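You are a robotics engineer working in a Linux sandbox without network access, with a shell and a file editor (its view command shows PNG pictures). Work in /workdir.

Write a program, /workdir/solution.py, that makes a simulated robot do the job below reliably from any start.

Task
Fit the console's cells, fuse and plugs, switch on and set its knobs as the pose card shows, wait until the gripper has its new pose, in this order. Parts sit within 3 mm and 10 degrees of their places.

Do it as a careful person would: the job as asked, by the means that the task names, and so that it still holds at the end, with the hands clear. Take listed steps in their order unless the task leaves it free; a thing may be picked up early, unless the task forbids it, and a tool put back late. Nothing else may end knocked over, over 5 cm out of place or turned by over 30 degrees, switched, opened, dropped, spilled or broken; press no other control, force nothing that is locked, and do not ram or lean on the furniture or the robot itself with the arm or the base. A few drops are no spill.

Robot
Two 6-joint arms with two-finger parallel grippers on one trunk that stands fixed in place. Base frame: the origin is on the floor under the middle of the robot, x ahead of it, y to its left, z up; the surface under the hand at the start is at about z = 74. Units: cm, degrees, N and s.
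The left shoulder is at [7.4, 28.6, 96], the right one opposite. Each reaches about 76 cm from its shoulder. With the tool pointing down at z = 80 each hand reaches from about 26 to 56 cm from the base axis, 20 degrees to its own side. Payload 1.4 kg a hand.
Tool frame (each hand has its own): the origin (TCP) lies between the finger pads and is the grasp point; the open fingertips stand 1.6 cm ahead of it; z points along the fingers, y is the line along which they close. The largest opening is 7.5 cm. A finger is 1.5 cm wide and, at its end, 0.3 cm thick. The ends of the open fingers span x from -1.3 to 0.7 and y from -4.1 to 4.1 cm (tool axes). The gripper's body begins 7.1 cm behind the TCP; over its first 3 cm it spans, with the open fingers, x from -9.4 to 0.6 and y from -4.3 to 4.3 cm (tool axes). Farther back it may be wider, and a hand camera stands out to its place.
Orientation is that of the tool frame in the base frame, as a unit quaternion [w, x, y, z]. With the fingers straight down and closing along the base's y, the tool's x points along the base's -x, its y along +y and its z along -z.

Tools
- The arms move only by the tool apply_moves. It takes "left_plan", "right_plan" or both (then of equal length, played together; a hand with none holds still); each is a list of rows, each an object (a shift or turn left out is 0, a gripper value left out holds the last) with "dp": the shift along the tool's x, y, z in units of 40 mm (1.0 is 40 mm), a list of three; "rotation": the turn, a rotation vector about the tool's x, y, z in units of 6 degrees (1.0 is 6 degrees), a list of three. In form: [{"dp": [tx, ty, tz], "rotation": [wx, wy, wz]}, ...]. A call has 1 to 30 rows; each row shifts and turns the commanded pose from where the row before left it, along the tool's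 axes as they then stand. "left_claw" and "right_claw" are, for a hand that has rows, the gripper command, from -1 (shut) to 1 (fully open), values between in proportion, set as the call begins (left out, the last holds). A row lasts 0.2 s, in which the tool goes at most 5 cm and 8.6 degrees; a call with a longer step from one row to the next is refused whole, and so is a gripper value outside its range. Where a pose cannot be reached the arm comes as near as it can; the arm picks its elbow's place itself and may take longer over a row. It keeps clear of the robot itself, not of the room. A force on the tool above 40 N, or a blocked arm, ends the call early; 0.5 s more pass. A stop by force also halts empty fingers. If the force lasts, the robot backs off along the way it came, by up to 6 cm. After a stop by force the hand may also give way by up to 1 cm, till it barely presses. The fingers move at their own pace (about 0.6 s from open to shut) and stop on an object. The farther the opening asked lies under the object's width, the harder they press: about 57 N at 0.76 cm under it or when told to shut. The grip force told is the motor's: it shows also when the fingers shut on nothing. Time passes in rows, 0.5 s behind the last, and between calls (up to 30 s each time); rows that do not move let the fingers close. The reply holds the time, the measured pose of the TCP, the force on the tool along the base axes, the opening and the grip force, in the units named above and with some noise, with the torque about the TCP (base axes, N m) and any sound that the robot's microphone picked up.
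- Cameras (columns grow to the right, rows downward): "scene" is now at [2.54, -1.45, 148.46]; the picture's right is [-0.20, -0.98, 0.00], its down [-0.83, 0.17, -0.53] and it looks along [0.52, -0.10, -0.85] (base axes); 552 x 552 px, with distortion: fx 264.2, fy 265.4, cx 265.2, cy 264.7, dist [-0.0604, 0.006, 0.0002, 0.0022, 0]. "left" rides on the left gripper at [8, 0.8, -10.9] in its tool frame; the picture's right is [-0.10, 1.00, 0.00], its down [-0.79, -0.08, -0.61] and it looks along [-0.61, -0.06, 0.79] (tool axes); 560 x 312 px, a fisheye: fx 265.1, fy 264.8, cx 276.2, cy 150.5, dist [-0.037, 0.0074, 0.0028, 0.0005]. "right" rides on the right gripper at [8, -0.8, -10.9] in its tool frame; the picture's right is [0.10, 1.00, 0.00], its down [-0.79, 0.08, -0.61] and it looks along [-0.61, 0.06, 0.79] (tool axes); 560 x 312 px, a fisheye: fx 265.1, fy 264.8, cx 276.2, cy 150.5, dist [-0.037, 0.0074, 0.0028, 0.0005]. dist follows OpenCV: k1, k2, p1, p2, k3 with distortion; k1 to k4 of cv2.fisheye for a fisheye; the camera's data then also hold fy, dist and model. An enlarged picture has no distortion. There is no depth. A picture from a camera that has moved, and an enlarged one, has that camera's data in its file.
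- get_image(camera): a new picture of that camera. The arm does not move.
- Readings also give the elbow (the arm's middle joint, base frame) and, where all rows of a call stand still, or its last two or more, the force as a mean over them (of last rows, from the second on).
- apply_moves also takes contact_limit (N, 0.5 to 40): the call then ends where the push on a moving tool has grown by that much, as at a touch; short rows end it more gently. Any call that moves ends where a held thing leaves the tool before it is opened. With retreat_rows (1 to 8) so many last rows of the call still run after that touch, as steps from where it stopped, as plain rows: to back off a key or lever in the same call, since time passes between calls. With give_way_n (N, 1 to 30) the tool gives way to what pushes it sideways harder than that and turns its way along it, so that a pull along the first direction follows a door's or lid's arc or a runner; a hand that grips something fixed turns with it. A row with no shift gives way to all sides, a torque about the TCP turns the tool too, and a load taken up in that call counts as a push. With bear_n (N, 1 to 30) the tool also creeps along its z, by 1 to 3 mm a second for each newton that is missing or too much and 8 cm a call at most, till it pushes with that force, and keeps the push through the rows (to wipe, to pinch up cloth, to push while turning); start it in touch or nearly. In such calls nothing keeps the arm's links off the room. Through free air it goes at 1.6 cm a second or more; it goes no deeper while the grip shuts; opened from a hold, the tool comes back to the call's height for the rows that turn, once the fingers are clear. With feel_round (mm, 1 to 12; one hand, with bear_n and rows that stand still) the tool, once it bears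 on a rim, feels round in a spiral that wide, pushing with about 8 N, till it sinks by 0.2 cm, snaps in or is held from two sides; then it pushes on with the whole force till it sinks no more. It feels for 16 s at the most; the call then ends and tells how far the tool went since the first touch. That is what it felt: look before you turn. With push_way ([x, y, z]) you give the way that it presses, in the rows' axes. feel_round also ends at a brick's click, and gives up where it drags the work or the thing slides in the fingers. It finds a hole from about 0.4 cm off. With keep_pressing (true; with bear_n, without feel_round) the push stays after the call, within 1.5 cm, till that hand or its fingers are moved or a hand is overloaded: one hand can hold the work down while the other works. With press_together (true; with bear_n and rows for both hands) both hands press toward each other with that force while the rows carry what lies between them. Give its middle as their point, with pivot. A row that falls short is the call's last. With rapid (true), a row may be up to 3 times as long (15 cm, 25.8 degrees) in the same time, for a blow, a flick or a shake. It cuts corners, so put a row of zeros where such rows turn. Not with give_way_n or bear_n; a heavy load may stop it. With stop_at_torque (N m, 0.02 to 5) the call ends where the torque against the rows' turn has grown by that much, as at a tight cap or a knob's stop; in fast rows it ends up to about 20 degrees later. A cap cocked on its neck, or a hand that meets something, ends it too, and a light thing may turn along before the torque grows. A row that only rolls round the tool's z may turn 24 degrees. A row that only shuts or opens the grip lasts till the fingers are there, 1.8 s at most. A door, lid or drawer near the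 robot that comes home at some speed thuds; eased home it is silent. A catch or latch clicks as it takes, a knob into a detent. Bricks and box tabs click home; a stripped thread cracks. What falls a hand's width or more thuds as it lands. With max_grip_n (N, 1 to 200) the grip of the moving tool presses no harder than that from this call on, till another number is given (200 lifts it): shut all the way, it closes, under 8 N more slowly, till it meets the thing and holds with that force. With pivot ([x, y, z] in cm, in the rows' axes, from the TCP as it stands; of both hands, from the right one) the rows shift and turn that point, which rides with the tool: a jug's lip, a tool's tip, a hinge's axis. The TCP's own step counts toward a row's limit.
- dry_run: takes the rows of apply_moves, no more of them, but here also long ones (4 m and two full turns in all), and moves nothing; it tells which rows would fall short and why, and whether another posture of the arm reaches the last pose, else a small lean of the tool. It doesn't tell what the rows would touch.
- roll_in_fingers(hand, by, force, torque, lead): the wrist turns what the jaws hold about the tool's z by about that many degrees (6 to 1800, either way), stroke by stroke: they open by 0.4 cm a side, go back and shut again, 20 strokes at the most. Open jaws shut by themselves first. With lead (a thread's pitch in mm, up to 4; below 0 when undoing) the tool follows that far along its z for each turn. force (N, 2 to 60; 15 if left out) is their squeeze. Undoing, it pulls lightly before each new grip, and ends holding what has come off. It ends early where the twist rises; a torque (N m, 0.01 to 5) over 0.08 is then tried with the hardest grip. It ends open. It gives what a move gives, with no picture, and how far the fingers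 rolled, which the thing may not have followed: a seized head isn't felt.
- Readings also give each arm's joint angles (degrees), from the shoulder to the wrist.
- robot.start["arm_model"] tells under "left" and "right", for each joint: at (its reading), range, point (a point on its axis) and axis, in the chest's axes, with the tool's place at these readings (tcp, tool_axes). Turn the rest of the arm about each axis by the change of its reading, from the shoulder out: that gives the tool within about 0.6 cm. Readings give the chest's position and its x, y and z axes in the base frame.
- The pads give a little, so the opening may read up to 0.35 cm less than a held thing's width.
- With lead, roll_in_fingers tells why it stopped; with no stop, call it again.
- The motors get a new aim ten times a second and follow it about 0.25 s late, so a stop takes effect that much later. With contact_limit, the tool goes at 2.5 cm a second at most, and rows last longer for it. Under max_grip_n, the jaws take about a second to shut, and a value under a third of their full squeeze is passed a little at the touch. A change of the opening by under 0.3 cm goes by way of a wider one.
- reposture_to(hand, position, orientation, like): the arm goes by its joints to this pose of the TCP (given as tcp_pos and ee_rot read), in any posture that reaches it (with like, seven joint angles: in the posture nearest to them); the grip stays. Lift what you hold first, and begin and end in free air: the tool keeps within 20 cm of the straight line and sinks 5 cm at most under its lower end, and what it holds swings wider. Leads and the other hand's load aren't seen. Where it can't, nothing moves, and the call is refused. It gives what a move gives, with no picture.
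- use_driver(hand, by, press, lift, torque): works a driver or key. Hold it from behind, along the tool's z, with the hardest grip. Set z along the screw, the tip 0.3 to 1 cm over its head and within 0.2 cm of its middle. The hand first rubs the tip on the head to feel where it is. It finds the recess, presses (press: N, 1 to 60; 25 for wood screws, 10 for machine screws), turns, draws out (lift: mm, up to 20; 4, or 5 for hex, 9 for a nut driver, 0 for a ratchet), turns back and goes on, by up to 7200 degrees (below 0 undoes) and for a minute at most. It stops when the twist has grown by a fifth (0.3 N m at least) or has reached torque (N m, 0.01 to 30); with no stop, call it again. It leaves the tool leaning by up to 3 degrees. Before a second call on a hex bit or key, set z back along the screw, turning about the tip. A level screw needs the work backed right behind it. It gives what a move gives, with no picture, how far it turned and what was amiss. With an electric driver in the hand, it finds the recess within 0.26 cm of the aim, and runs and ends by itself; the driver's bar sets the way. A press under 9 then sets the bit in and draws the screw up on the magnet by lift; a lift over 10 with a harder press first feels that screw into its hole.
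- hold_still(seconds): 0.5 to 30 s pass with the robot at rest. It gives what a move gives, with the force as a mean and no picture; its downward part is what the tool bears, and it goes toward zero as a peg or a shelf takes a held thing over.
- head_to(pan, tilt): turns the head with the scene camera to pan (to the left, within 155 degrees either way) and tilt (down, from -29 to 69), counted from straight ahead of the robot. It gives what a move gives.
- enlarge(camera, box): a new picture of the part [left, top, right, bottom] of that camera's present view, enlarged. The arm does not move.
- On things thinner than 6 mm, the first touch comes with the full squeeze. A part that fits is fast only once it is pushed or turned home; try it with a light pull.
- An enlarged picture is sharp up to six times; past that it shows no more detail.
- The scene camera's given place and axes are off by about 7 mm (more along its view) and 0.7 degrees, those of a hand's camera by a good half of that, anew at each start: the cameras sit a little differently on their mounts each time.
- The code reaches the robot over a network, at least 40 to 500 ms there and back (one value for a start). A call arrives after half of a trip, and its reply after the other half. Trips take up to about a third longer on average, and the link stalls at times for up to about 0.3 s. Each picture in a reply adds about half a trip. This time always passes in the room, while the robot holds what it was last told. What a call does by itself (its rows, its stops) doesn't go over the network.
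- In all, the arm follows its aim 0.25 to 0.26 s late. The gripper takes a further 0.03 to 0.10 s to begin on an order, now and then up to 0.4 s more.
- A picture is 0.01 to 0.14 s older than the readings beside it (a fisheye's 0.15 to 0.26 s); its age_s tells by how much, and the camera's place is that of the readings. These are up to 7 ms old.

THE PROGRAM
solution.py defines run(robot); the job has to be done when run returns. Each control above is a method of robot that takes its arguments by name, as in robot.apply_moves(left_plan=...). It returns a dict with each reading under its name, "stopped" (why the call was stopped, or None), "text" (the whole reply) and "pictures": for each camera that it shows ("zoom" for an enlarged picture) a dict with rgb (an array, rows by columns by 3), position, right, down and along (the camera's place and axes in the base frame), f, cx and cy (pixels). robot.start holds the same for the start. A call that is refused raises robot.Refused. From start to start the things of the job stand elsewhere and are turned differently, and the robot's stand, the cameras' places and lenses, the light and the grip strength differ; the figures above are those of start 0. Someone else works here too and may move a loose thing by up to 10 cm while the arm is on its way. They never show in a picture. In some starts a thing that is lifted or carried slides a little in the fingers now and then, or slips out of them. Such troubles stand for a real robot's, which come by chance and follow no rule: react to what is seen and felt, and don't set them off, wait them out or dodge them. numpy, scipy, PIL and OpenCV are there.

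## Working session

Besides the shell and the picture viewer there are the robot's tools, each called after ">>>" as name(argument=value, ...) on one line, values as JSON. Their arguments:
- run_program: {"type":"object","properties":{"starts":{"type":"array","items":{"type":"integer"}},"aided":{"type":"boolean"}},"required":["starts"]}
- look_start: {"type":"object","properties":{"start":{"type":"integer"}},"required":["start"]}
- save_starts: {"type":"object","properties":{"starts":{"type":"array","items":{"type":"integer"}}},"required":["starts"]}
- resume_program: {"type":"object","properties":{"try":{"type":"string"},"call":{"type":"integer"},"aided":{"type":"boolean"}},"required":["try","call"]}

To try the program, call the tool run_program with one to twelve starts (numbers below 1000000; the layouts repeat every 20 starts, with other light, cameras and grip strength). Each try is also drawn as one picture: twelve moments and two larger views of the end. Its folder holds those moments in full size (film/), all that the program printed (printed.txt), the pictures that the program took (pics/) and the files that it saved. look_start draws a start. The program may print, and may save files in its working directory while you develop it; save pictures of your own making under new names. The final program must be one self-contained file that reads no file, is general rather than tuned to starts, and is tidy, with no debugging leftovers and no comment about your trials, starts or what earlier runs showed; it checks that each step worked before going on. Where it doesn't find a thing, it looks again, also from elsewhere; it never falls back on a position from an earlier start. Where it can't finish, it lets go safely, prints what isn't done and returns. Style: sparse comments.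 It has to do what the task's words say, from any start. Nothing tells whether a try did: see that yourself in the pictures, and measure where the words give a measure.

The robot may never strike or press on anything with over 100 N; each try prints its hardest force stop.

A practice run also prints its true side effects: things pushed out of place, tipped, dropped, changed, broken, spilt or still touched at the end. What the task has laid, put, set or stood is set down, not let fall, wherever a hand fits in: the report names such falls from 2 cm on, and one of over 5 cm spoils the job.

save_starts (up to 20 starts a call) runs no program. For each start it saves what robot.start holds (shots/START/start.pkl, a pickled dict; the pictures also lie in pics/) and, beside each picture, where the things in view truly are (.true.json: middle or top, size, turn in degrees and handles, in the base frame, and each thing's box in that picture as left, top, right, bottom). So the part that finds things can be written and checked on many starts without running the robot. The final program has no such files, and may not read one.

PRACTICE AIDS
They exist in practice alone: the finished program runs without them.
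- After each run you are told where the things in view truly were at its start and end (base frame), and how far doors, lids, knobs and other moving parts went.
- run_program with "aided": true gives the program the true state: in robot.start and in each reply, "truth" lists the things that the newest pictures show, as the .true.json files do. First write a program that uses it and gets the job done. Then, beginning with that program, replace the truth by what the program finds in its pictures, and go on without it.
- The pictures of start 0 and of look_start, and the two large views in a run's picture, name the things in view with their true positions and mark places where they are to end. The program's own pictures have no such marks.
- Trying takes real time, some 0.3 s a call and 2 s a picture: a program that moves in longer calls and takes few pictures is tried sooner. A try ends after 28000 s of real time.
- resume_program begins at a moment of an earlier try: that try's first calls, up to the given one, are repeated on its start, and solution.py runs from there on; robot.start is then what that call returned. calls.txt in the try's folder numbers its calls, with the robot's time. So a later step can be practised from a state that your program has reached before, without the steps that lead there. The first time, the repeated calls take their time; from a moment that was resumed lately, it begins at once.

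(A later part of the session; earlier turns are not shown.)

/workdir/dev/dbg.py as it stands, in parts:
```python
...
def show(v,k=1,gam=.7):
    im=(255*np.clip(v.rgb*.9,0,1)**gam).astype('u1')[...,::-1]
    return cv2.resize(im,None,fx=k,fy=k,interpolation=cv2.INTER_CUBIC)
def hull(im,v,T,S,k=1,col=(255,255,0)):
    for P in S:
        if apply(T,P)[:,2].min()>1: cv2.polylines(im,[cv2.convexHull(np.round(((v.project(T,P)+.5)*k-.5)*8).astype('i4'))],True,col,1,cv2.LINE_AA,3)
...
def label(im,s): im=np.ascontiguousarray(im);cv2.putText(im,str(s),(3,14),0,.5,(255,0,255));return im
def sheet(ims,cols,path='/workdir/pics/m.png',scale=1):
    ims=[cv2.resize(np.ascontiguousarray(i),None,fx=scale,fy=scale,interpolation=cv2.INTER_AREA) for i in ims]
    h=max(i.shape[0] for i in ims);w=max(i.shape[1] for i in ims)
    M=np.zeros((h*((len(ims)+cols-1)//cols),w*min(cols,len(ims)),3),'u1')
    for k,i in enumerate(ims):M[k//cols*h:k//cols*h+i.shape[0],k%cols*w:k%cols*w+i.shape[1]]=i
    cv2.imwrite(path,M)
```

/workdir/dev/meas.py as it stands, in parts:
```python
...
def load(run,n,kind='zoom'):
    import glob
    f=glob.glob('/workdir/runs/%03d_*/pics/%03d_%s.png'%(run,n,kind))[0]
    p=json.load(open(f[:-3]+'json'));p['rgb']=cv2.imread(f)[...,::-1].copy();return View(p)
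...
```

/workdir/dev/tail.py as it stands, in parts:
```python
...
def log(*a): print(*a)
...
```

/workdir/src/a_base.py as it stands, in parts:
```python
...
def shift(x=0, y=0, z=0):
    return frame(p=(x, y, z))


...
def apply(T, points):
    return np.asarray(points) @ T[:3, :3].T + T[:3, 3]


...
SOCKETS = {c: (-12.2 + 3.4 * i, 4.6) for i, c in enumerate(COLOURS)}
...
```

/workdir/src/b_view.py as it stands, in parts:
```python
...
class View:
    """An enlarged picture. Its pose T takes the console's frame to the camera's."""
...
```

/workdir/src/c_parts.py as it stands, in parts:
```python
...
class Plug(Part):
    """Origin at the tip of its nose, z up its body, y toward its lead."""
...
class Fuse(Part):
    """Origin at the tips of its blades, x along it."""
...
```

```bash
cd /workdir && grep -v -e nudge -e "stops so far: 1, the hardest at 40 N'\]$" runs/014_start7/printed.txt | cut -c1-210 | sed -n 1,190p
```

```text
   >> call 4 get_image  ['taken']
cell [21.53 -1.43 -2.3 ] 0.05502767490022668 0.8266666666666667
cell [21.53 -5.92 -2.3 ] 0.007036224118765123 0.8552631578947368
cell [21.46  3.07 -2.3 ] -179.89103612751921 0.7837837837837838
cell [21.53  7.58 -2.3 ] 0.14425685009333059 0.8493150684931506
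red plug [ 5.2  10.83 -3.3 ] -0.16269114197302031 0.9722222222222222
yellow plug [13.6  10.82 -3.3 ] 1.026830234141259 0.9210526315789473
green plug [ 1.   10.84 -3.31] -0.6091853609872206 1.0
blue plug [ 9.4  10.82 -3.31] 0.2817423489310589 0.972972972972973
fuse [-19.52  -3.97  -3.35] -0.17907934696540187 1.0
calibrate [-0.05 -0.17  0.31] [ 0.43  0.17 -0.44] 1.0
== pick cell [21.53 -1.43 -2.3 ] lean 0
   part [21.51 -1.45 -2.28] 0.3 99 0.75
  guide [-0.09  0.25 -2.42] [0.58 0.12 0.09] None
   part [21.51 -1.49 -2.26] 0.5 93 0.69
  guide [-0.27  0.15 -0.8 ] [0.28 0.3  0.38] None
   part [21.56 -1.51 -2.24] 0.3 79 0.59
  guide [-0.13  0.04 -0.23] [-0.02 -0.7   0.34] None
   part [21.52 -1.57 -2.24] 0.9 85 0.63
  guide [-0.19  0.04  0.03] [-0.26 -0.97  0.76] None
   part [21.5  -1.53 -2.24] 0.6 89 0.66
  guide [ 0.14 -0.08 -0.1 ] [-0.29 -1.52 -0.03] None
width 1.27 59.4
tip in part [-0.24  0.   -0.25] want [ 0.    0.   -0.35] [-0.42  1.58  0.24]
   inhand [0.15 0.01 0.3 ] [-0.31 -1.5  -0.12] 59 0.86
   inhand [-0.01 -0.01  0.12] [0.01 0.49 0.04] 58 0.85
   inhand [0.11 0.05 0.27] [-0.14 -0.6  -0.74] 57 0.84
  guide [-0.21  0.13 -1.49] [ 0.19  0.69 -0.78] (127, 0.97)
   inhand [0.13 0.04 0.28] [-0.24 -1.06 -0.37] 47 0.69
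  guide [ 0.02  0.07 -0.61] [0.03 0.15 0.09] (118, 0.98)
   inhand [0.21 0.04 0.37] [-0.42 -2.24 -0.5 ] 47 0.69
  guide [-0.16  0.02  0.21] [0.11 0.34 0.28] (117, 0.98)
   inhand [0.53 0.01 1.03] [-0.61  2.38 -0.15] 39 0.6
  guide [ 0.06 -0.06 -0.13] [-0.04 -0.06  0.28] (136, 0.94)
entered [ 0.1  -0.06  0.64] [-0.08 -0.18 -0.21] F [ 0.42  0.57 -0.3 ] t 54.6
   inhand [0.2  0.02 0.37] [-0.44 -1.96  0.04] 43 0.63
   >> call 39 apply_moves  ['heard: snap']

bear 10 [0.09 0.   0.01] [ 0.31  0.07 -0.18] F [-1.41  0.76  6.39] t 58.9
   inhand [0.18 0.01 0.51] [-0.05  3.23  0.33] 30 0.43
   after [1.25 0.05 2.05] [-0.67 -2.82 -0.67] 40 0.3
== pick cell [21.53 -5.92 -2.3 ] lean 0
   part [21.5  -6.   -2.35] 0.6 90 0.66
  guide [-0.18  0.23 -0.53] [0.1  0.61 0.35] None
   >> call 48 apply_moves stopped in row 1 (right hand): the force on the tool passed its limit at 40 N (the readings are from after the stop); the commanded pose is now the measured one ['stops so far: 1, the 
   part [21.63 -6.02 -2.32] 0.9 80 0.58
  guide [0.52 0.02 0.75] [-0.4  -1.56  0.51] None
   part [21.56 -5.96 -2.33] -0.3 86 0.64
  guide [-0.09  0.05 -0.27] [ 0.01  0.16 -1.29] None
   part [21.56 -6.   -2.35] 0.7 88 0.66
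  guide [-0.06 -0.07 -0.  ] [-0.22 -0.61  0.94] None
width 1.27 59.8
tip in part [ 0.08 -0.   -0.35] want [ 0.    0.   -0.35] [-0.16  0.53 -0.94]
   inhand [0.21 0.01 0.26] [-0.3  -1.78 -0.5 ] 57 0.85
   inhand [0.05 0.01 0.09] [ 0.01  0.63 -0.86] 53 0.83
   inhand [0.17 0.02 0.2 ] [ 0.02 -1.25 -0.91] 66 0.99
  guide [ 0.03  0.47 -1.68] [-0.03  0.05 -0.35] (125, 0.97)
   inhand [0.18 0.02 0.22] [-0.18 -1.42 -0.82] 60 0.9
  guide [-0.11  0.09 -0.65] [-0.02 -0.11  0.03] (115, 0.96)
   inhand [0.24 0.01 0.29] [-0.31 -1.95 -0.71] 51 0.76
  guide [ 0.03  0.03 -0.26] [-0.25 -0.58  0.03] (113, 0.93)
   inhand [0.26 0.01 0.32] [-0.27 -2.11 -0.79] 54 0.81
  guide [-0.16  0.04  0.18] [-0.13 -0.23  0.09] (109, 0.92)
   inhand [0.29 0.01 0.36] [-0.43 -2.35 -0.79] 54 0.82
  guide [-0.17 -0.    0.17] [-0.13 -0.27  0.09] (111, 0.92)
   inhand [0.27 0.01 0.34] [-0.42 -2.25 -0.82] 54 0.81
  guide [-0.15  0.02  0.02] [-0.11 -0.23  0.1 ] (111, 0.93)
   inhand [0.29 0.01 0.36] [-0.45 -2.42 -0.74] 53 0.79
  guide [-0.01 -0.04  0.02] [-0.19 -0.59  0.12] (112, 0.92)
entered [0.1  0.01 0.93] [-0.    0.02 -0.14] F [ 1.7  -0.27 -0.1 ] t 96.7
   inhand [0.26 0.01 0.32] [-0.36 -2.11 -0.92] 47 0.7
   >> call 74 apply_moves stopped in row 15 (right hand): it sank and bears again, or is held from two sides; the commanded pose is now the measured one ['the right tool went since the first touch: [-0.02, 0.01
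est position: [0.0, 0.0, 95.99]
chest axes: [[1.0, 0.0, 0.0], [0.0, 1.0, 0.0], [0.0, 0.0, 1.0]]
head pan, tilt: [-0.1, 55.0]
heard: snap
stops so far: 1, the hardest at 40 N
stopped in row 15 (right hand): it sank and bears again, or is held from two sides; the commanded pose is now the measured one
bear 10 [ 0.02 -0.    0.04] [ 0.27  0.46 -0.03] F [-0.55  0.58  6.08] t 102.3
   inhand [ 0.16 -0.02  0.35] [-0.12  3.4  -0.11] 25 0.38
   after [ 0.6  -0.15  1.32] [-1.12  4.16  2.4 ] 46 0.34
== pick red plug [ 5.2  10.83 -3.3 ] lean 36
   part [ 4.96 10.82 -3.38] -0.6 99 0.89
  guide [-0.23  0.41 -2.45] [ 0.11  0.21 -0.47] (55, 0.93)
   part [ 4.74 10.81 -3.05] -1.3 62 0.6
  guide [-0.49  0.29 -0.2 ] [ 0.43  0.75 -1.11] None
   part [ 4.74 10.85 -3.03] -3.5 71 0.63
  guide [-0.15 -0.01 -0.29] [-0.08  0.01 -1.99] (27, 0.87)
   part [ 4.69 10.8  -2.99] 2.2 57 0.5
  guide [0.   0.19 0.08] [-0.02 -0.44  5.45] (25, 0.93)
   part [ 4.65 10.8  -2.97] -2.2 69 0.61
  guide [ 0.17  0.2  -0.02] [-1.48 -1.19 -3.8 ] (28, 0.97)
   part [ 4.7  10.77 -2.95] 2.9 59 0.53
  guide [-0.03  0.01  0.12] [-0.19 -0.48  5.42] (25, 0.93)
   part [ 4.83 10.77 -2.96] -1.2 62 0.53
  guide [ 0.36  0.14 -0.18] [-1.28 -1.32 -3.74] (32, 0.94)
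   part [ 4.78 10.71 -2.93] -0.0 70 0.65
  guide [ 0.08  0.04 -0.08] [-0.08 -0.48  1.15] None
width 1.06 58.9
tip in part [ 0.03 -0.    2.62] want [ 0.15 -0.    2.37] [-0.78  0.33 -1.  ]
   inhand [-0.21  0.01 -0.46] [  1.69 -11.99   0.23] 68 0.91
   inhand [ 0.07  0.01 -0.4 ] [0.46 0.63 0.08] 86 1.0
   inhand [ 0.06  0.01 -0.4 ] [0.51 1.03 0.11] 85 1.0
  guide [-0.03 -0.21 -2.25] [ 0.05 -0.41 -0.33] (102, 1.0)
   inhand [ 0.06  0.01 -0.4 ] [0.46 0.78 0.08] 86 1.0
  guide [ 0.09  0.12 -1.22] [-0.08 -0.35 -0.59] (105, 0.98)
   inhand [ 0.04  0.01 -0.41] [0.56 0.74 0.12] 85 0.99
  guide [-0.01  0.09 -0.57] [-0.15 -0.21 -0.52] (109, 0.97)
   inhand [ 0.07  0.02 -0.4 ] [ 0.65  0.98 -0.09] 85 0.99
  guide [-0.03  0.1   0.03] [-0.16 -0.26 -0.5 ] (112, 0.97)
entered [-0.19 -0.03  0.9 ] [0.26 0.8  0.52] F [-1.07  0.91  3.2 ] t 137.6
   inhand [ 0.09  0.01 -0.39] [0.51 0.98 0.13] 79 0.93

bear 10 [-0.36 -0.02  0.66] [0.31 1.59 0.57] F [ 0.87 -0.31  8.43] t 141.9
   inhand [ 0.11  0.   -0.39] [ 0.21  0.93 -0.03] 78 0.92

bear 20 [-0.43 -0.02  0.26] [0.16 2.25 0.32] F [ 6.89 -1.49 14.42] t 146.2
   inhand [ 0.31  0.   -0.32] [0.08 0.79 0.28] 68 0.76
   after [-0.56  0.35 -0.15] [-1.23 -6.71 -0.61] 21 0.23
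== pick yellow plug [13.6  10.82 -3.3 ] lean 30
   part [13.07 11.4  -3.52] -42.3 29 0.24
  guide [-0.05 -0.51  1.52] [-1.18  0.99  0.56] None
   part [13.5  11.43 -3.37] -20.8 29 0.24
  guide [ 0.03 -0.55  1.8 ] [-0.26 -0.01  1.1 ] None
   part [13.39 11.43 -3.39] -20.5 22 0.18
  guide [ 0.05 -0.53  1.81] [-0.17 -0.12  0.85] None
   part [13.97 11.54 -3.01] -20.1 29 0.24
  guide [ 0.03 -0.6   1.76] [-0.3  -0.18  1.12] None
   part [13.99 11.5  -3.03] -17.5 24 0.2
  guide [ 0.02 -0.58  1.79] [-0.28 -0.19  1.09] None
   part [13.49 11.47 -3.33] -20.8 29 0.24
  guide [ 0.05 -0.6   1.77] [-0.29 -0.19  1.12] None
   part [13.43 11.44 -3.31] -21.0 28 0.23
  guide [ 0.1  -0.56  1.75] [-0.34 -0.32  1.09] None
   part [13.78 11.47 -3.07] -12.5 19 0.16
  guide [ 0.06 -0.59  1.77] [-0.36 -0.16  1.25] None
   part [13.57 11.49 -3.2 ] -20.4 22 0.18
  guide [ 0.1  -0.58  1.74] [-0.36 -0.35  1.09] None
   part [13.48 11.46 -3.29] -20.8 26 0.22
  guide [ 0.08 -0.57  1.75] [-0.28 -0.2   1.11] None
   part [14.08 11.54 -2.91] -20.4 28 0.23
  guide [ 0.07 -0.62  1.72] [-0.43 -0.29  1.21] None
   part [13.51 11.46 -3.29] -20.4 28 0.23
  guide [ 0.08 -0.59  1.76] [-0.41 -0.17  1.01] None
   part [14.07 11.51 -2.97] -13.7 21 0.17
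  guide [ 0.04 -0.63  1.76] [-0.41 -0.17  1.1 ] None
   part [14.04 11.55 -2.96] -20.3 30 0.25
  guide [ 0.06 -0.62  1.75] [-0.39 -0.3   1.  ] None
the right hand does not come to its place
== pick green plug [ 1.   10.84 -3.31] lean 21
   part [ 0.63 11.42 -3.3 ] -30.2 26 0.26
  guide [-0.3  -0.91  1.34] [-1.24  0.79  0.8 ] (28, 0.97)
   part [ 0.61 11.44 -3.3 ] -30.1 27 0.25
  guide [-0.28 -0.92  1.33] [-1.29  0.77  0.8 ] (28, 0.97)
   part [ 0.53 11.47 -3.29] -30.7 26 0.23
  guide [-0.26 -0.95  1.26] [-1.41  0.7   0.68] (29, 0.97)
   part [ 0.55 11.47 -3.29] -30.5 26 0.24
  guide [-0.26 -0.94  1.28] [-1.44  0.62  0.76] (29, 0.97)
   part [ 0.53 11.45 -3.29] -31.1 25 0.26
  guide [-0.25 -0.93  1.28] [-1.41  0.72  0.71] (29, 0.97)
   part [ 0.51 11.46 -3.29] -31.4 26 0.25
  guide [-0.25 -0.94  1.28] [-1.42  0.75  0.62] (29, 1.0)
   part [ 0.5  11.46 -3.29] -31.2 23 0.23
  guide [-0.24 -0.95  1.27] [-1.42  0.77  0.62] (29, 0.97)
   part [ 0.49 11.47 -3.29] -31.6 26 0.26
  guide [-0.23 -0.95  1.24] [-1.45  0.67  0.72] (29, 0.97)
   part [ 0.51 11.44 -3.29] -31.3 25 0.25
  guide [-0.22 -0.94  1.29] [-1.5   0.59  0.71] (29, 0.97)
   part [ 0.5  11.45 -3.29] -31.2 25 0.26
  guide [-0.23 -0.94  1.29] [-1.52  0.61  0.6 ] (29, 1.0)
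   part [ 0.5  11.44 -3.29] -30.9 24 0.24
  guide [-0.22 -0.94  1.29] [-1.52  0.62  0.61] (29, 1.0)
   part [ 0.45 11.46 -3.29] -30.8 25 0.24
  guide [-0.2  -0.95  1.26] [-1.52  0.63  0.6 ] (29, 0.97)
   part [ 0.44 11.45 -3.29] -30.7 25 0.25
  guide [-0.19 -0.94  1.27] [-1.52  0.64  0.59] (29, 0.97)
   part [ 0.41 11.44 -3.29] -30.3 24 0.21
  guide [-0.18 -0.94  1.25] [-1.71  0.46  0.48] (29, 0.97)
the right hand does not come to its place
== pick blue plug [ 9.4  10.82 -3.31] lean 15
   part [ 9.3  11.32 -3.3 ] -8.0 19 0.23
  guide [0.04 0.1  1.7 ] [-0.17  0.66  0.56] (33, 0.97)
   part [ 9.21 11.46 -3.36] -31.1 41 0.34
  guide [ 0.13 -0.54  2.21] [-1.07  0.27  0.65] None
   part [ 9.18 11.45 -3.3 ] -32.2 41 0.34
  guide [ 0.16 -0.54  2.18] [-0.98  0.21  0.62] None
   part [ 9.15 11.46 -3.3 ] -31.5 41 0.34
  guide [ 0.17 -0.54  2.15] [-1.03 -0.05  0.65] None
   part [ 9.2 11.5 -3.3] -32.1 43 0.36
  guide [ 0.12 -0.59  2.17] [-1.18  0.13  0.77] None
```

```bash
cd /workdir && grep -v "stops so far: 1, the hardest at 40 N'\]$" runs/014_start7/printed.txt | cut -c1-230 | awk '/pick cell \[21.53 -5.92/{c=6} /pick yellow/{c=12} /pick fuse/{c=40} c>0{print;c--}'; cat > dev/t.py <<'E'
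from dbg import *
L=pickle.load(open('/workdir/runs/014_start7/log.pkl','rb'))
print([(i,l['tag']) for i,l in enumerate(L) if i==0 or l['tag']!=L[i-1]['tag']],len(L))
E
python3 dev/t.py
```

```text
== pick cell [21.53 -5.92 -2.3 ] lean 0
   part [21.5  -6.   -2.35] 0.6 90 0.66
  guide [-0.18  0.23 -0.53] [0.1  0.61 0.35] None
   >> call 48 apply_moves stopped in row 1 (right hand): the force on the tool passed its limit at 40 N (the readings are from after the stop); the commanded pose is now the measured one ['stops so far: 1, the hardest at 40 N', 's
    nudge [-0.28 -0.    1.2  -2.54  0.   -0.65] lead [-0.52 -1.23  1.72 -2.9  -0.05 -1.01] got [ 0.14  1.12  1.59 -5.02  0.04 -0.2 ]
   part [21.63 -6.02 -2.32] 0.9 80 0.58
== pick yellow plug [13.6  10.82 -3.3 ] lean 30
   part [13.07 11.4  -3.52] -42.3 29 0.24
  guide [-0.05 -0.51  1.52] [-1.18  0.99  0.56] None
    nudge [-0.23 -2.98 -0.    3.02 -1.68  0.  ] lead [-0.47 -3.74 -0.37  3.38 -1.96 -0.04] got [-0.62  0.42  0.26 -1.11 -1.26  0.51]
   part [13.5  11.43 -3.37] -20.8 29 0.24
  guide [ 0.03 -0.55  1.8 ] [-0.26 -0.01  1.1 ] None
    nudge [ 0.37 -3.61 -0.26  4.26 -0.48 -0.62] lead [ 0.85 -4.37 -0.78  4.62 -0.76 -1.1 ] got [ 0.13  0.04 -0.01  0.04 -0.26 -0.25]
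   part [13.39 11.43 -3.39] -20.5 22 0.18
  guide [ 0.05 -0.53  1.81] [-0.17 -0.12  0.85] None
    nudge [ 0.5  -3.67 -0.11  3.98  0.    0.  ] lead [ 0.86 -4.69 -0.96  4.71 -0.15 -0.26] got [ 0.05 -0.09  0.14 -0.22  0.15  0.21]
   part [13.97 11.54 -3.01] -20.1 29 0.24
  guide [ 0.03 -0.6   1.76] [-0.3  -0.18  1.12] None
== pick fuse [-19.52  -3.97  -3.35] lean 30
   part [-19.52  -4.02  -3.35] -0.4 72 0.72
  guide [ 0.07  0.53 -2.17] [ 1.44  0.08 -0.53] (46, 1.0)
    nudge [ 0.09  0.    3.68 -5.52 -0.66  0.  ] lead [ 0.57  0.12  4.2  -5.88 -0.94 -0.04] got [ 0.37 -0.04  4.37 -5.55 -0.11  0.02]
   part [-19.52  -3.98  -3.36] -0.3 79 0.75
  guide [-0.03  0.58 -0.4 ] [ 0.43 -0.22 -0.18] (28, 1.0)
    nudge [ 0.09  1.25 -2.14  0.61 -0.44  0.  ] lead [ 0.39  2.01 -2.66  0.97 -0.72 -0.02] got [ 0.02  1.01 -0.72  0.28 -0.09 -0.02]
   part [-19.52  -4.05  -3.35] -0.6 80 0.75
  guide [0.   0.45 0.08] [ 0.74  0.07 -0.44] (26, 1.0)
    nudge [ 0.1   0.   -0.37 -0.42 -0.33  0.  ] lead [ 0.46  0.3  -0.89 -0.78 -0.61  0.  ] got [ 0.04  0.08 -0.36 -0.41 -0.04 -0.03]
   part [-19.55  -4.06  -3.35] -1.8 67 0.61
  guide [ 0.1   0.19 -0.05] [ 0.22 -0.19 -1.55] (27, 1.0)
    nudge [-0.04 -0.    0.28 -0.57 -0.94 -1.22] lead [-0.52  0.07  0.8  -0.93 -1.22 -1.58] got [-0.43  0.1   1.53 -0.86 -0.55 -1.5 ]
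   part [-19.5   -5.43  -2.97] -0.7 84 0.72
  guide [-0.09 -0.6   1.24] [ 0.83 -0.08  0.99] None
    nudge [-0.42 -3.8   3.93 -0.99  0.    0.76] lead [-0.66 -4.56  4.45 -1.35 -0.2   1.28] got [-0.69 -3.03  4.3  -0.8   0.07  0.82]
   part [-19.57  -4.29  -3.26] 0.0 78 0.77
  guide [-0.11  1.76  0.28] [1.19 0.37 0.38] None
    nudge [ 0.8  -0.   -3.54  1.07  0.45  1.36] lead [ 1.28 -0.46 -4.06  1.43  0.79  1.72] got [ 0.86 -0.09 -2.98  1.08  0.7   1.09]
   part [-19.55  -4.1   -3.31] -0.1 89 0.87
  guide [ 0.15  0.57 -1.38] [-0.38 -0.56 -0.52] (32, 1.0)
    nudge [ 0.27  2.58 -3.2   1.22 -0.38  0.  ] lead [ 0.51  3.34 -3.72  1.58 -0.74  0.19] got [ 0.13  2.23 -1.8   0.78 -0.1   0.05]
   part [-19.52  -4.07  -3.34] -0.2 76 0.72
  guide [ 0.04  0.58 -0.22] [ 0.65  0.12 -0.48] (28, 1.0)
    nudge [ 0.3  -0.    0.15 -1.31  0.    0.  ] lead [ 0.54  0.33  0.67 -1.67 -0.19  0.04] got [ 0.03  0.05  0.92 -1.42  0.07 -0.09]
   part [-19.55  -4.15  -3.32] -0.5 72 0.66
  guide [0.05 0.52 0.21] [ 0.43 -0.05 -0.78] (26, 1.0)
    nudge [ 0.18  0.   -0.87  0.17 -0.31  0.  ] lead [ 0.6   0.09 -1.39  0.53 -0.65  0.04] got [ 0.22  0.03 -0.04  0.21  0.09  0.06]
   part [-19.53  -4.21  -3.31] -3.9 65 0.6
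  guide [-0.15  0.44  0.23] [ 0.59  0.03 -3.97] (26, 1.0)
    nudge [-0.38 -0.   -0.74  0.23 -2.2  -3.68] lead [-0.86  0.02 -1.55  0.59 -2.56 -4.2 ] got [-0.76  0.02 -0.35  0.47 -1.58 -4.04]
   part [-19.55  -4.11  -3.33] 0.1 80 0.75
  guide [ 0.11  0.48 -0.02] [-0.05 -0.78  3.66] (26, 1.0)
    nudge [ 0.48 -0.   -0.29 -0.84  1.44  4.19] lead [ 0.96 -0.   -0.81 -1.2   1.8   4.71] got [ 0.4  -0.09 -0.05 -0.81  1.88  3.97]
   part [-19.56  -4.12  -3.32] -0.8 73 0.67
  guide [ 0.44  0.37 -0.07] [-0.01 -0.7  -1.28] (28, 1.0)
    nudge [ 0.27  0.   -0.5   0.38 -0.97 -0.5 ] lead [ 0.51  0.03 -1.02  0.74 -1.33 -1.02] got [ 0.19 -0.09  0.14 -0.08 -0.33 -1.  ]
   part [-19.55  -4.27  -3.31] -11.4 64 0.59
  guide [ 0.29  0.11 -0.08] [ -0.19  -0.94 -10.86] (27, 1.0)
Traceback (most recent call last):
[(0, ''), (3, 'pick'), (9, 'grasp'), (10, 'lifted'), (11, 'over'), (15, 'down'), (17, 'after'), (18, 'pick'), (23, 'grasp'), (24, 'lifted'), (25, 'over'), (32, 'down'), (34, 'after'), (35, 'pick'), (43, 'grasp'), (44, 'lifted'), (45, 'over'), (49, 'down'), (52, 'after'), (53, 'pick')] 110
```

```bash
cd /workdir && cat > dev/t.py <<'E'
from dbg import *
L=pickle.load(open('/workdir/runs/014_start7/log.pkl','rb'))
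ims=[]
for i in (35,36,42,43,44,48,49,50,51,52,53,97):
    l=L[i];v=View(l['pic']);im=show(v)
    hull(im,v,l['T'],[apply(shift(5.2,10.8,-3.3),Plug.shape),apply(shift(*SOCKETS['red'],.1),Plug.shape),apply(shift(-19.5,-4,-3.35),Fuse.shape)])
    ims.append(label(im[100:500,80:480],'%d %s'%(i,l['tag'])))
sheet(ims,4)
E
python3 dev/t.py
```

```text
(no output)
```

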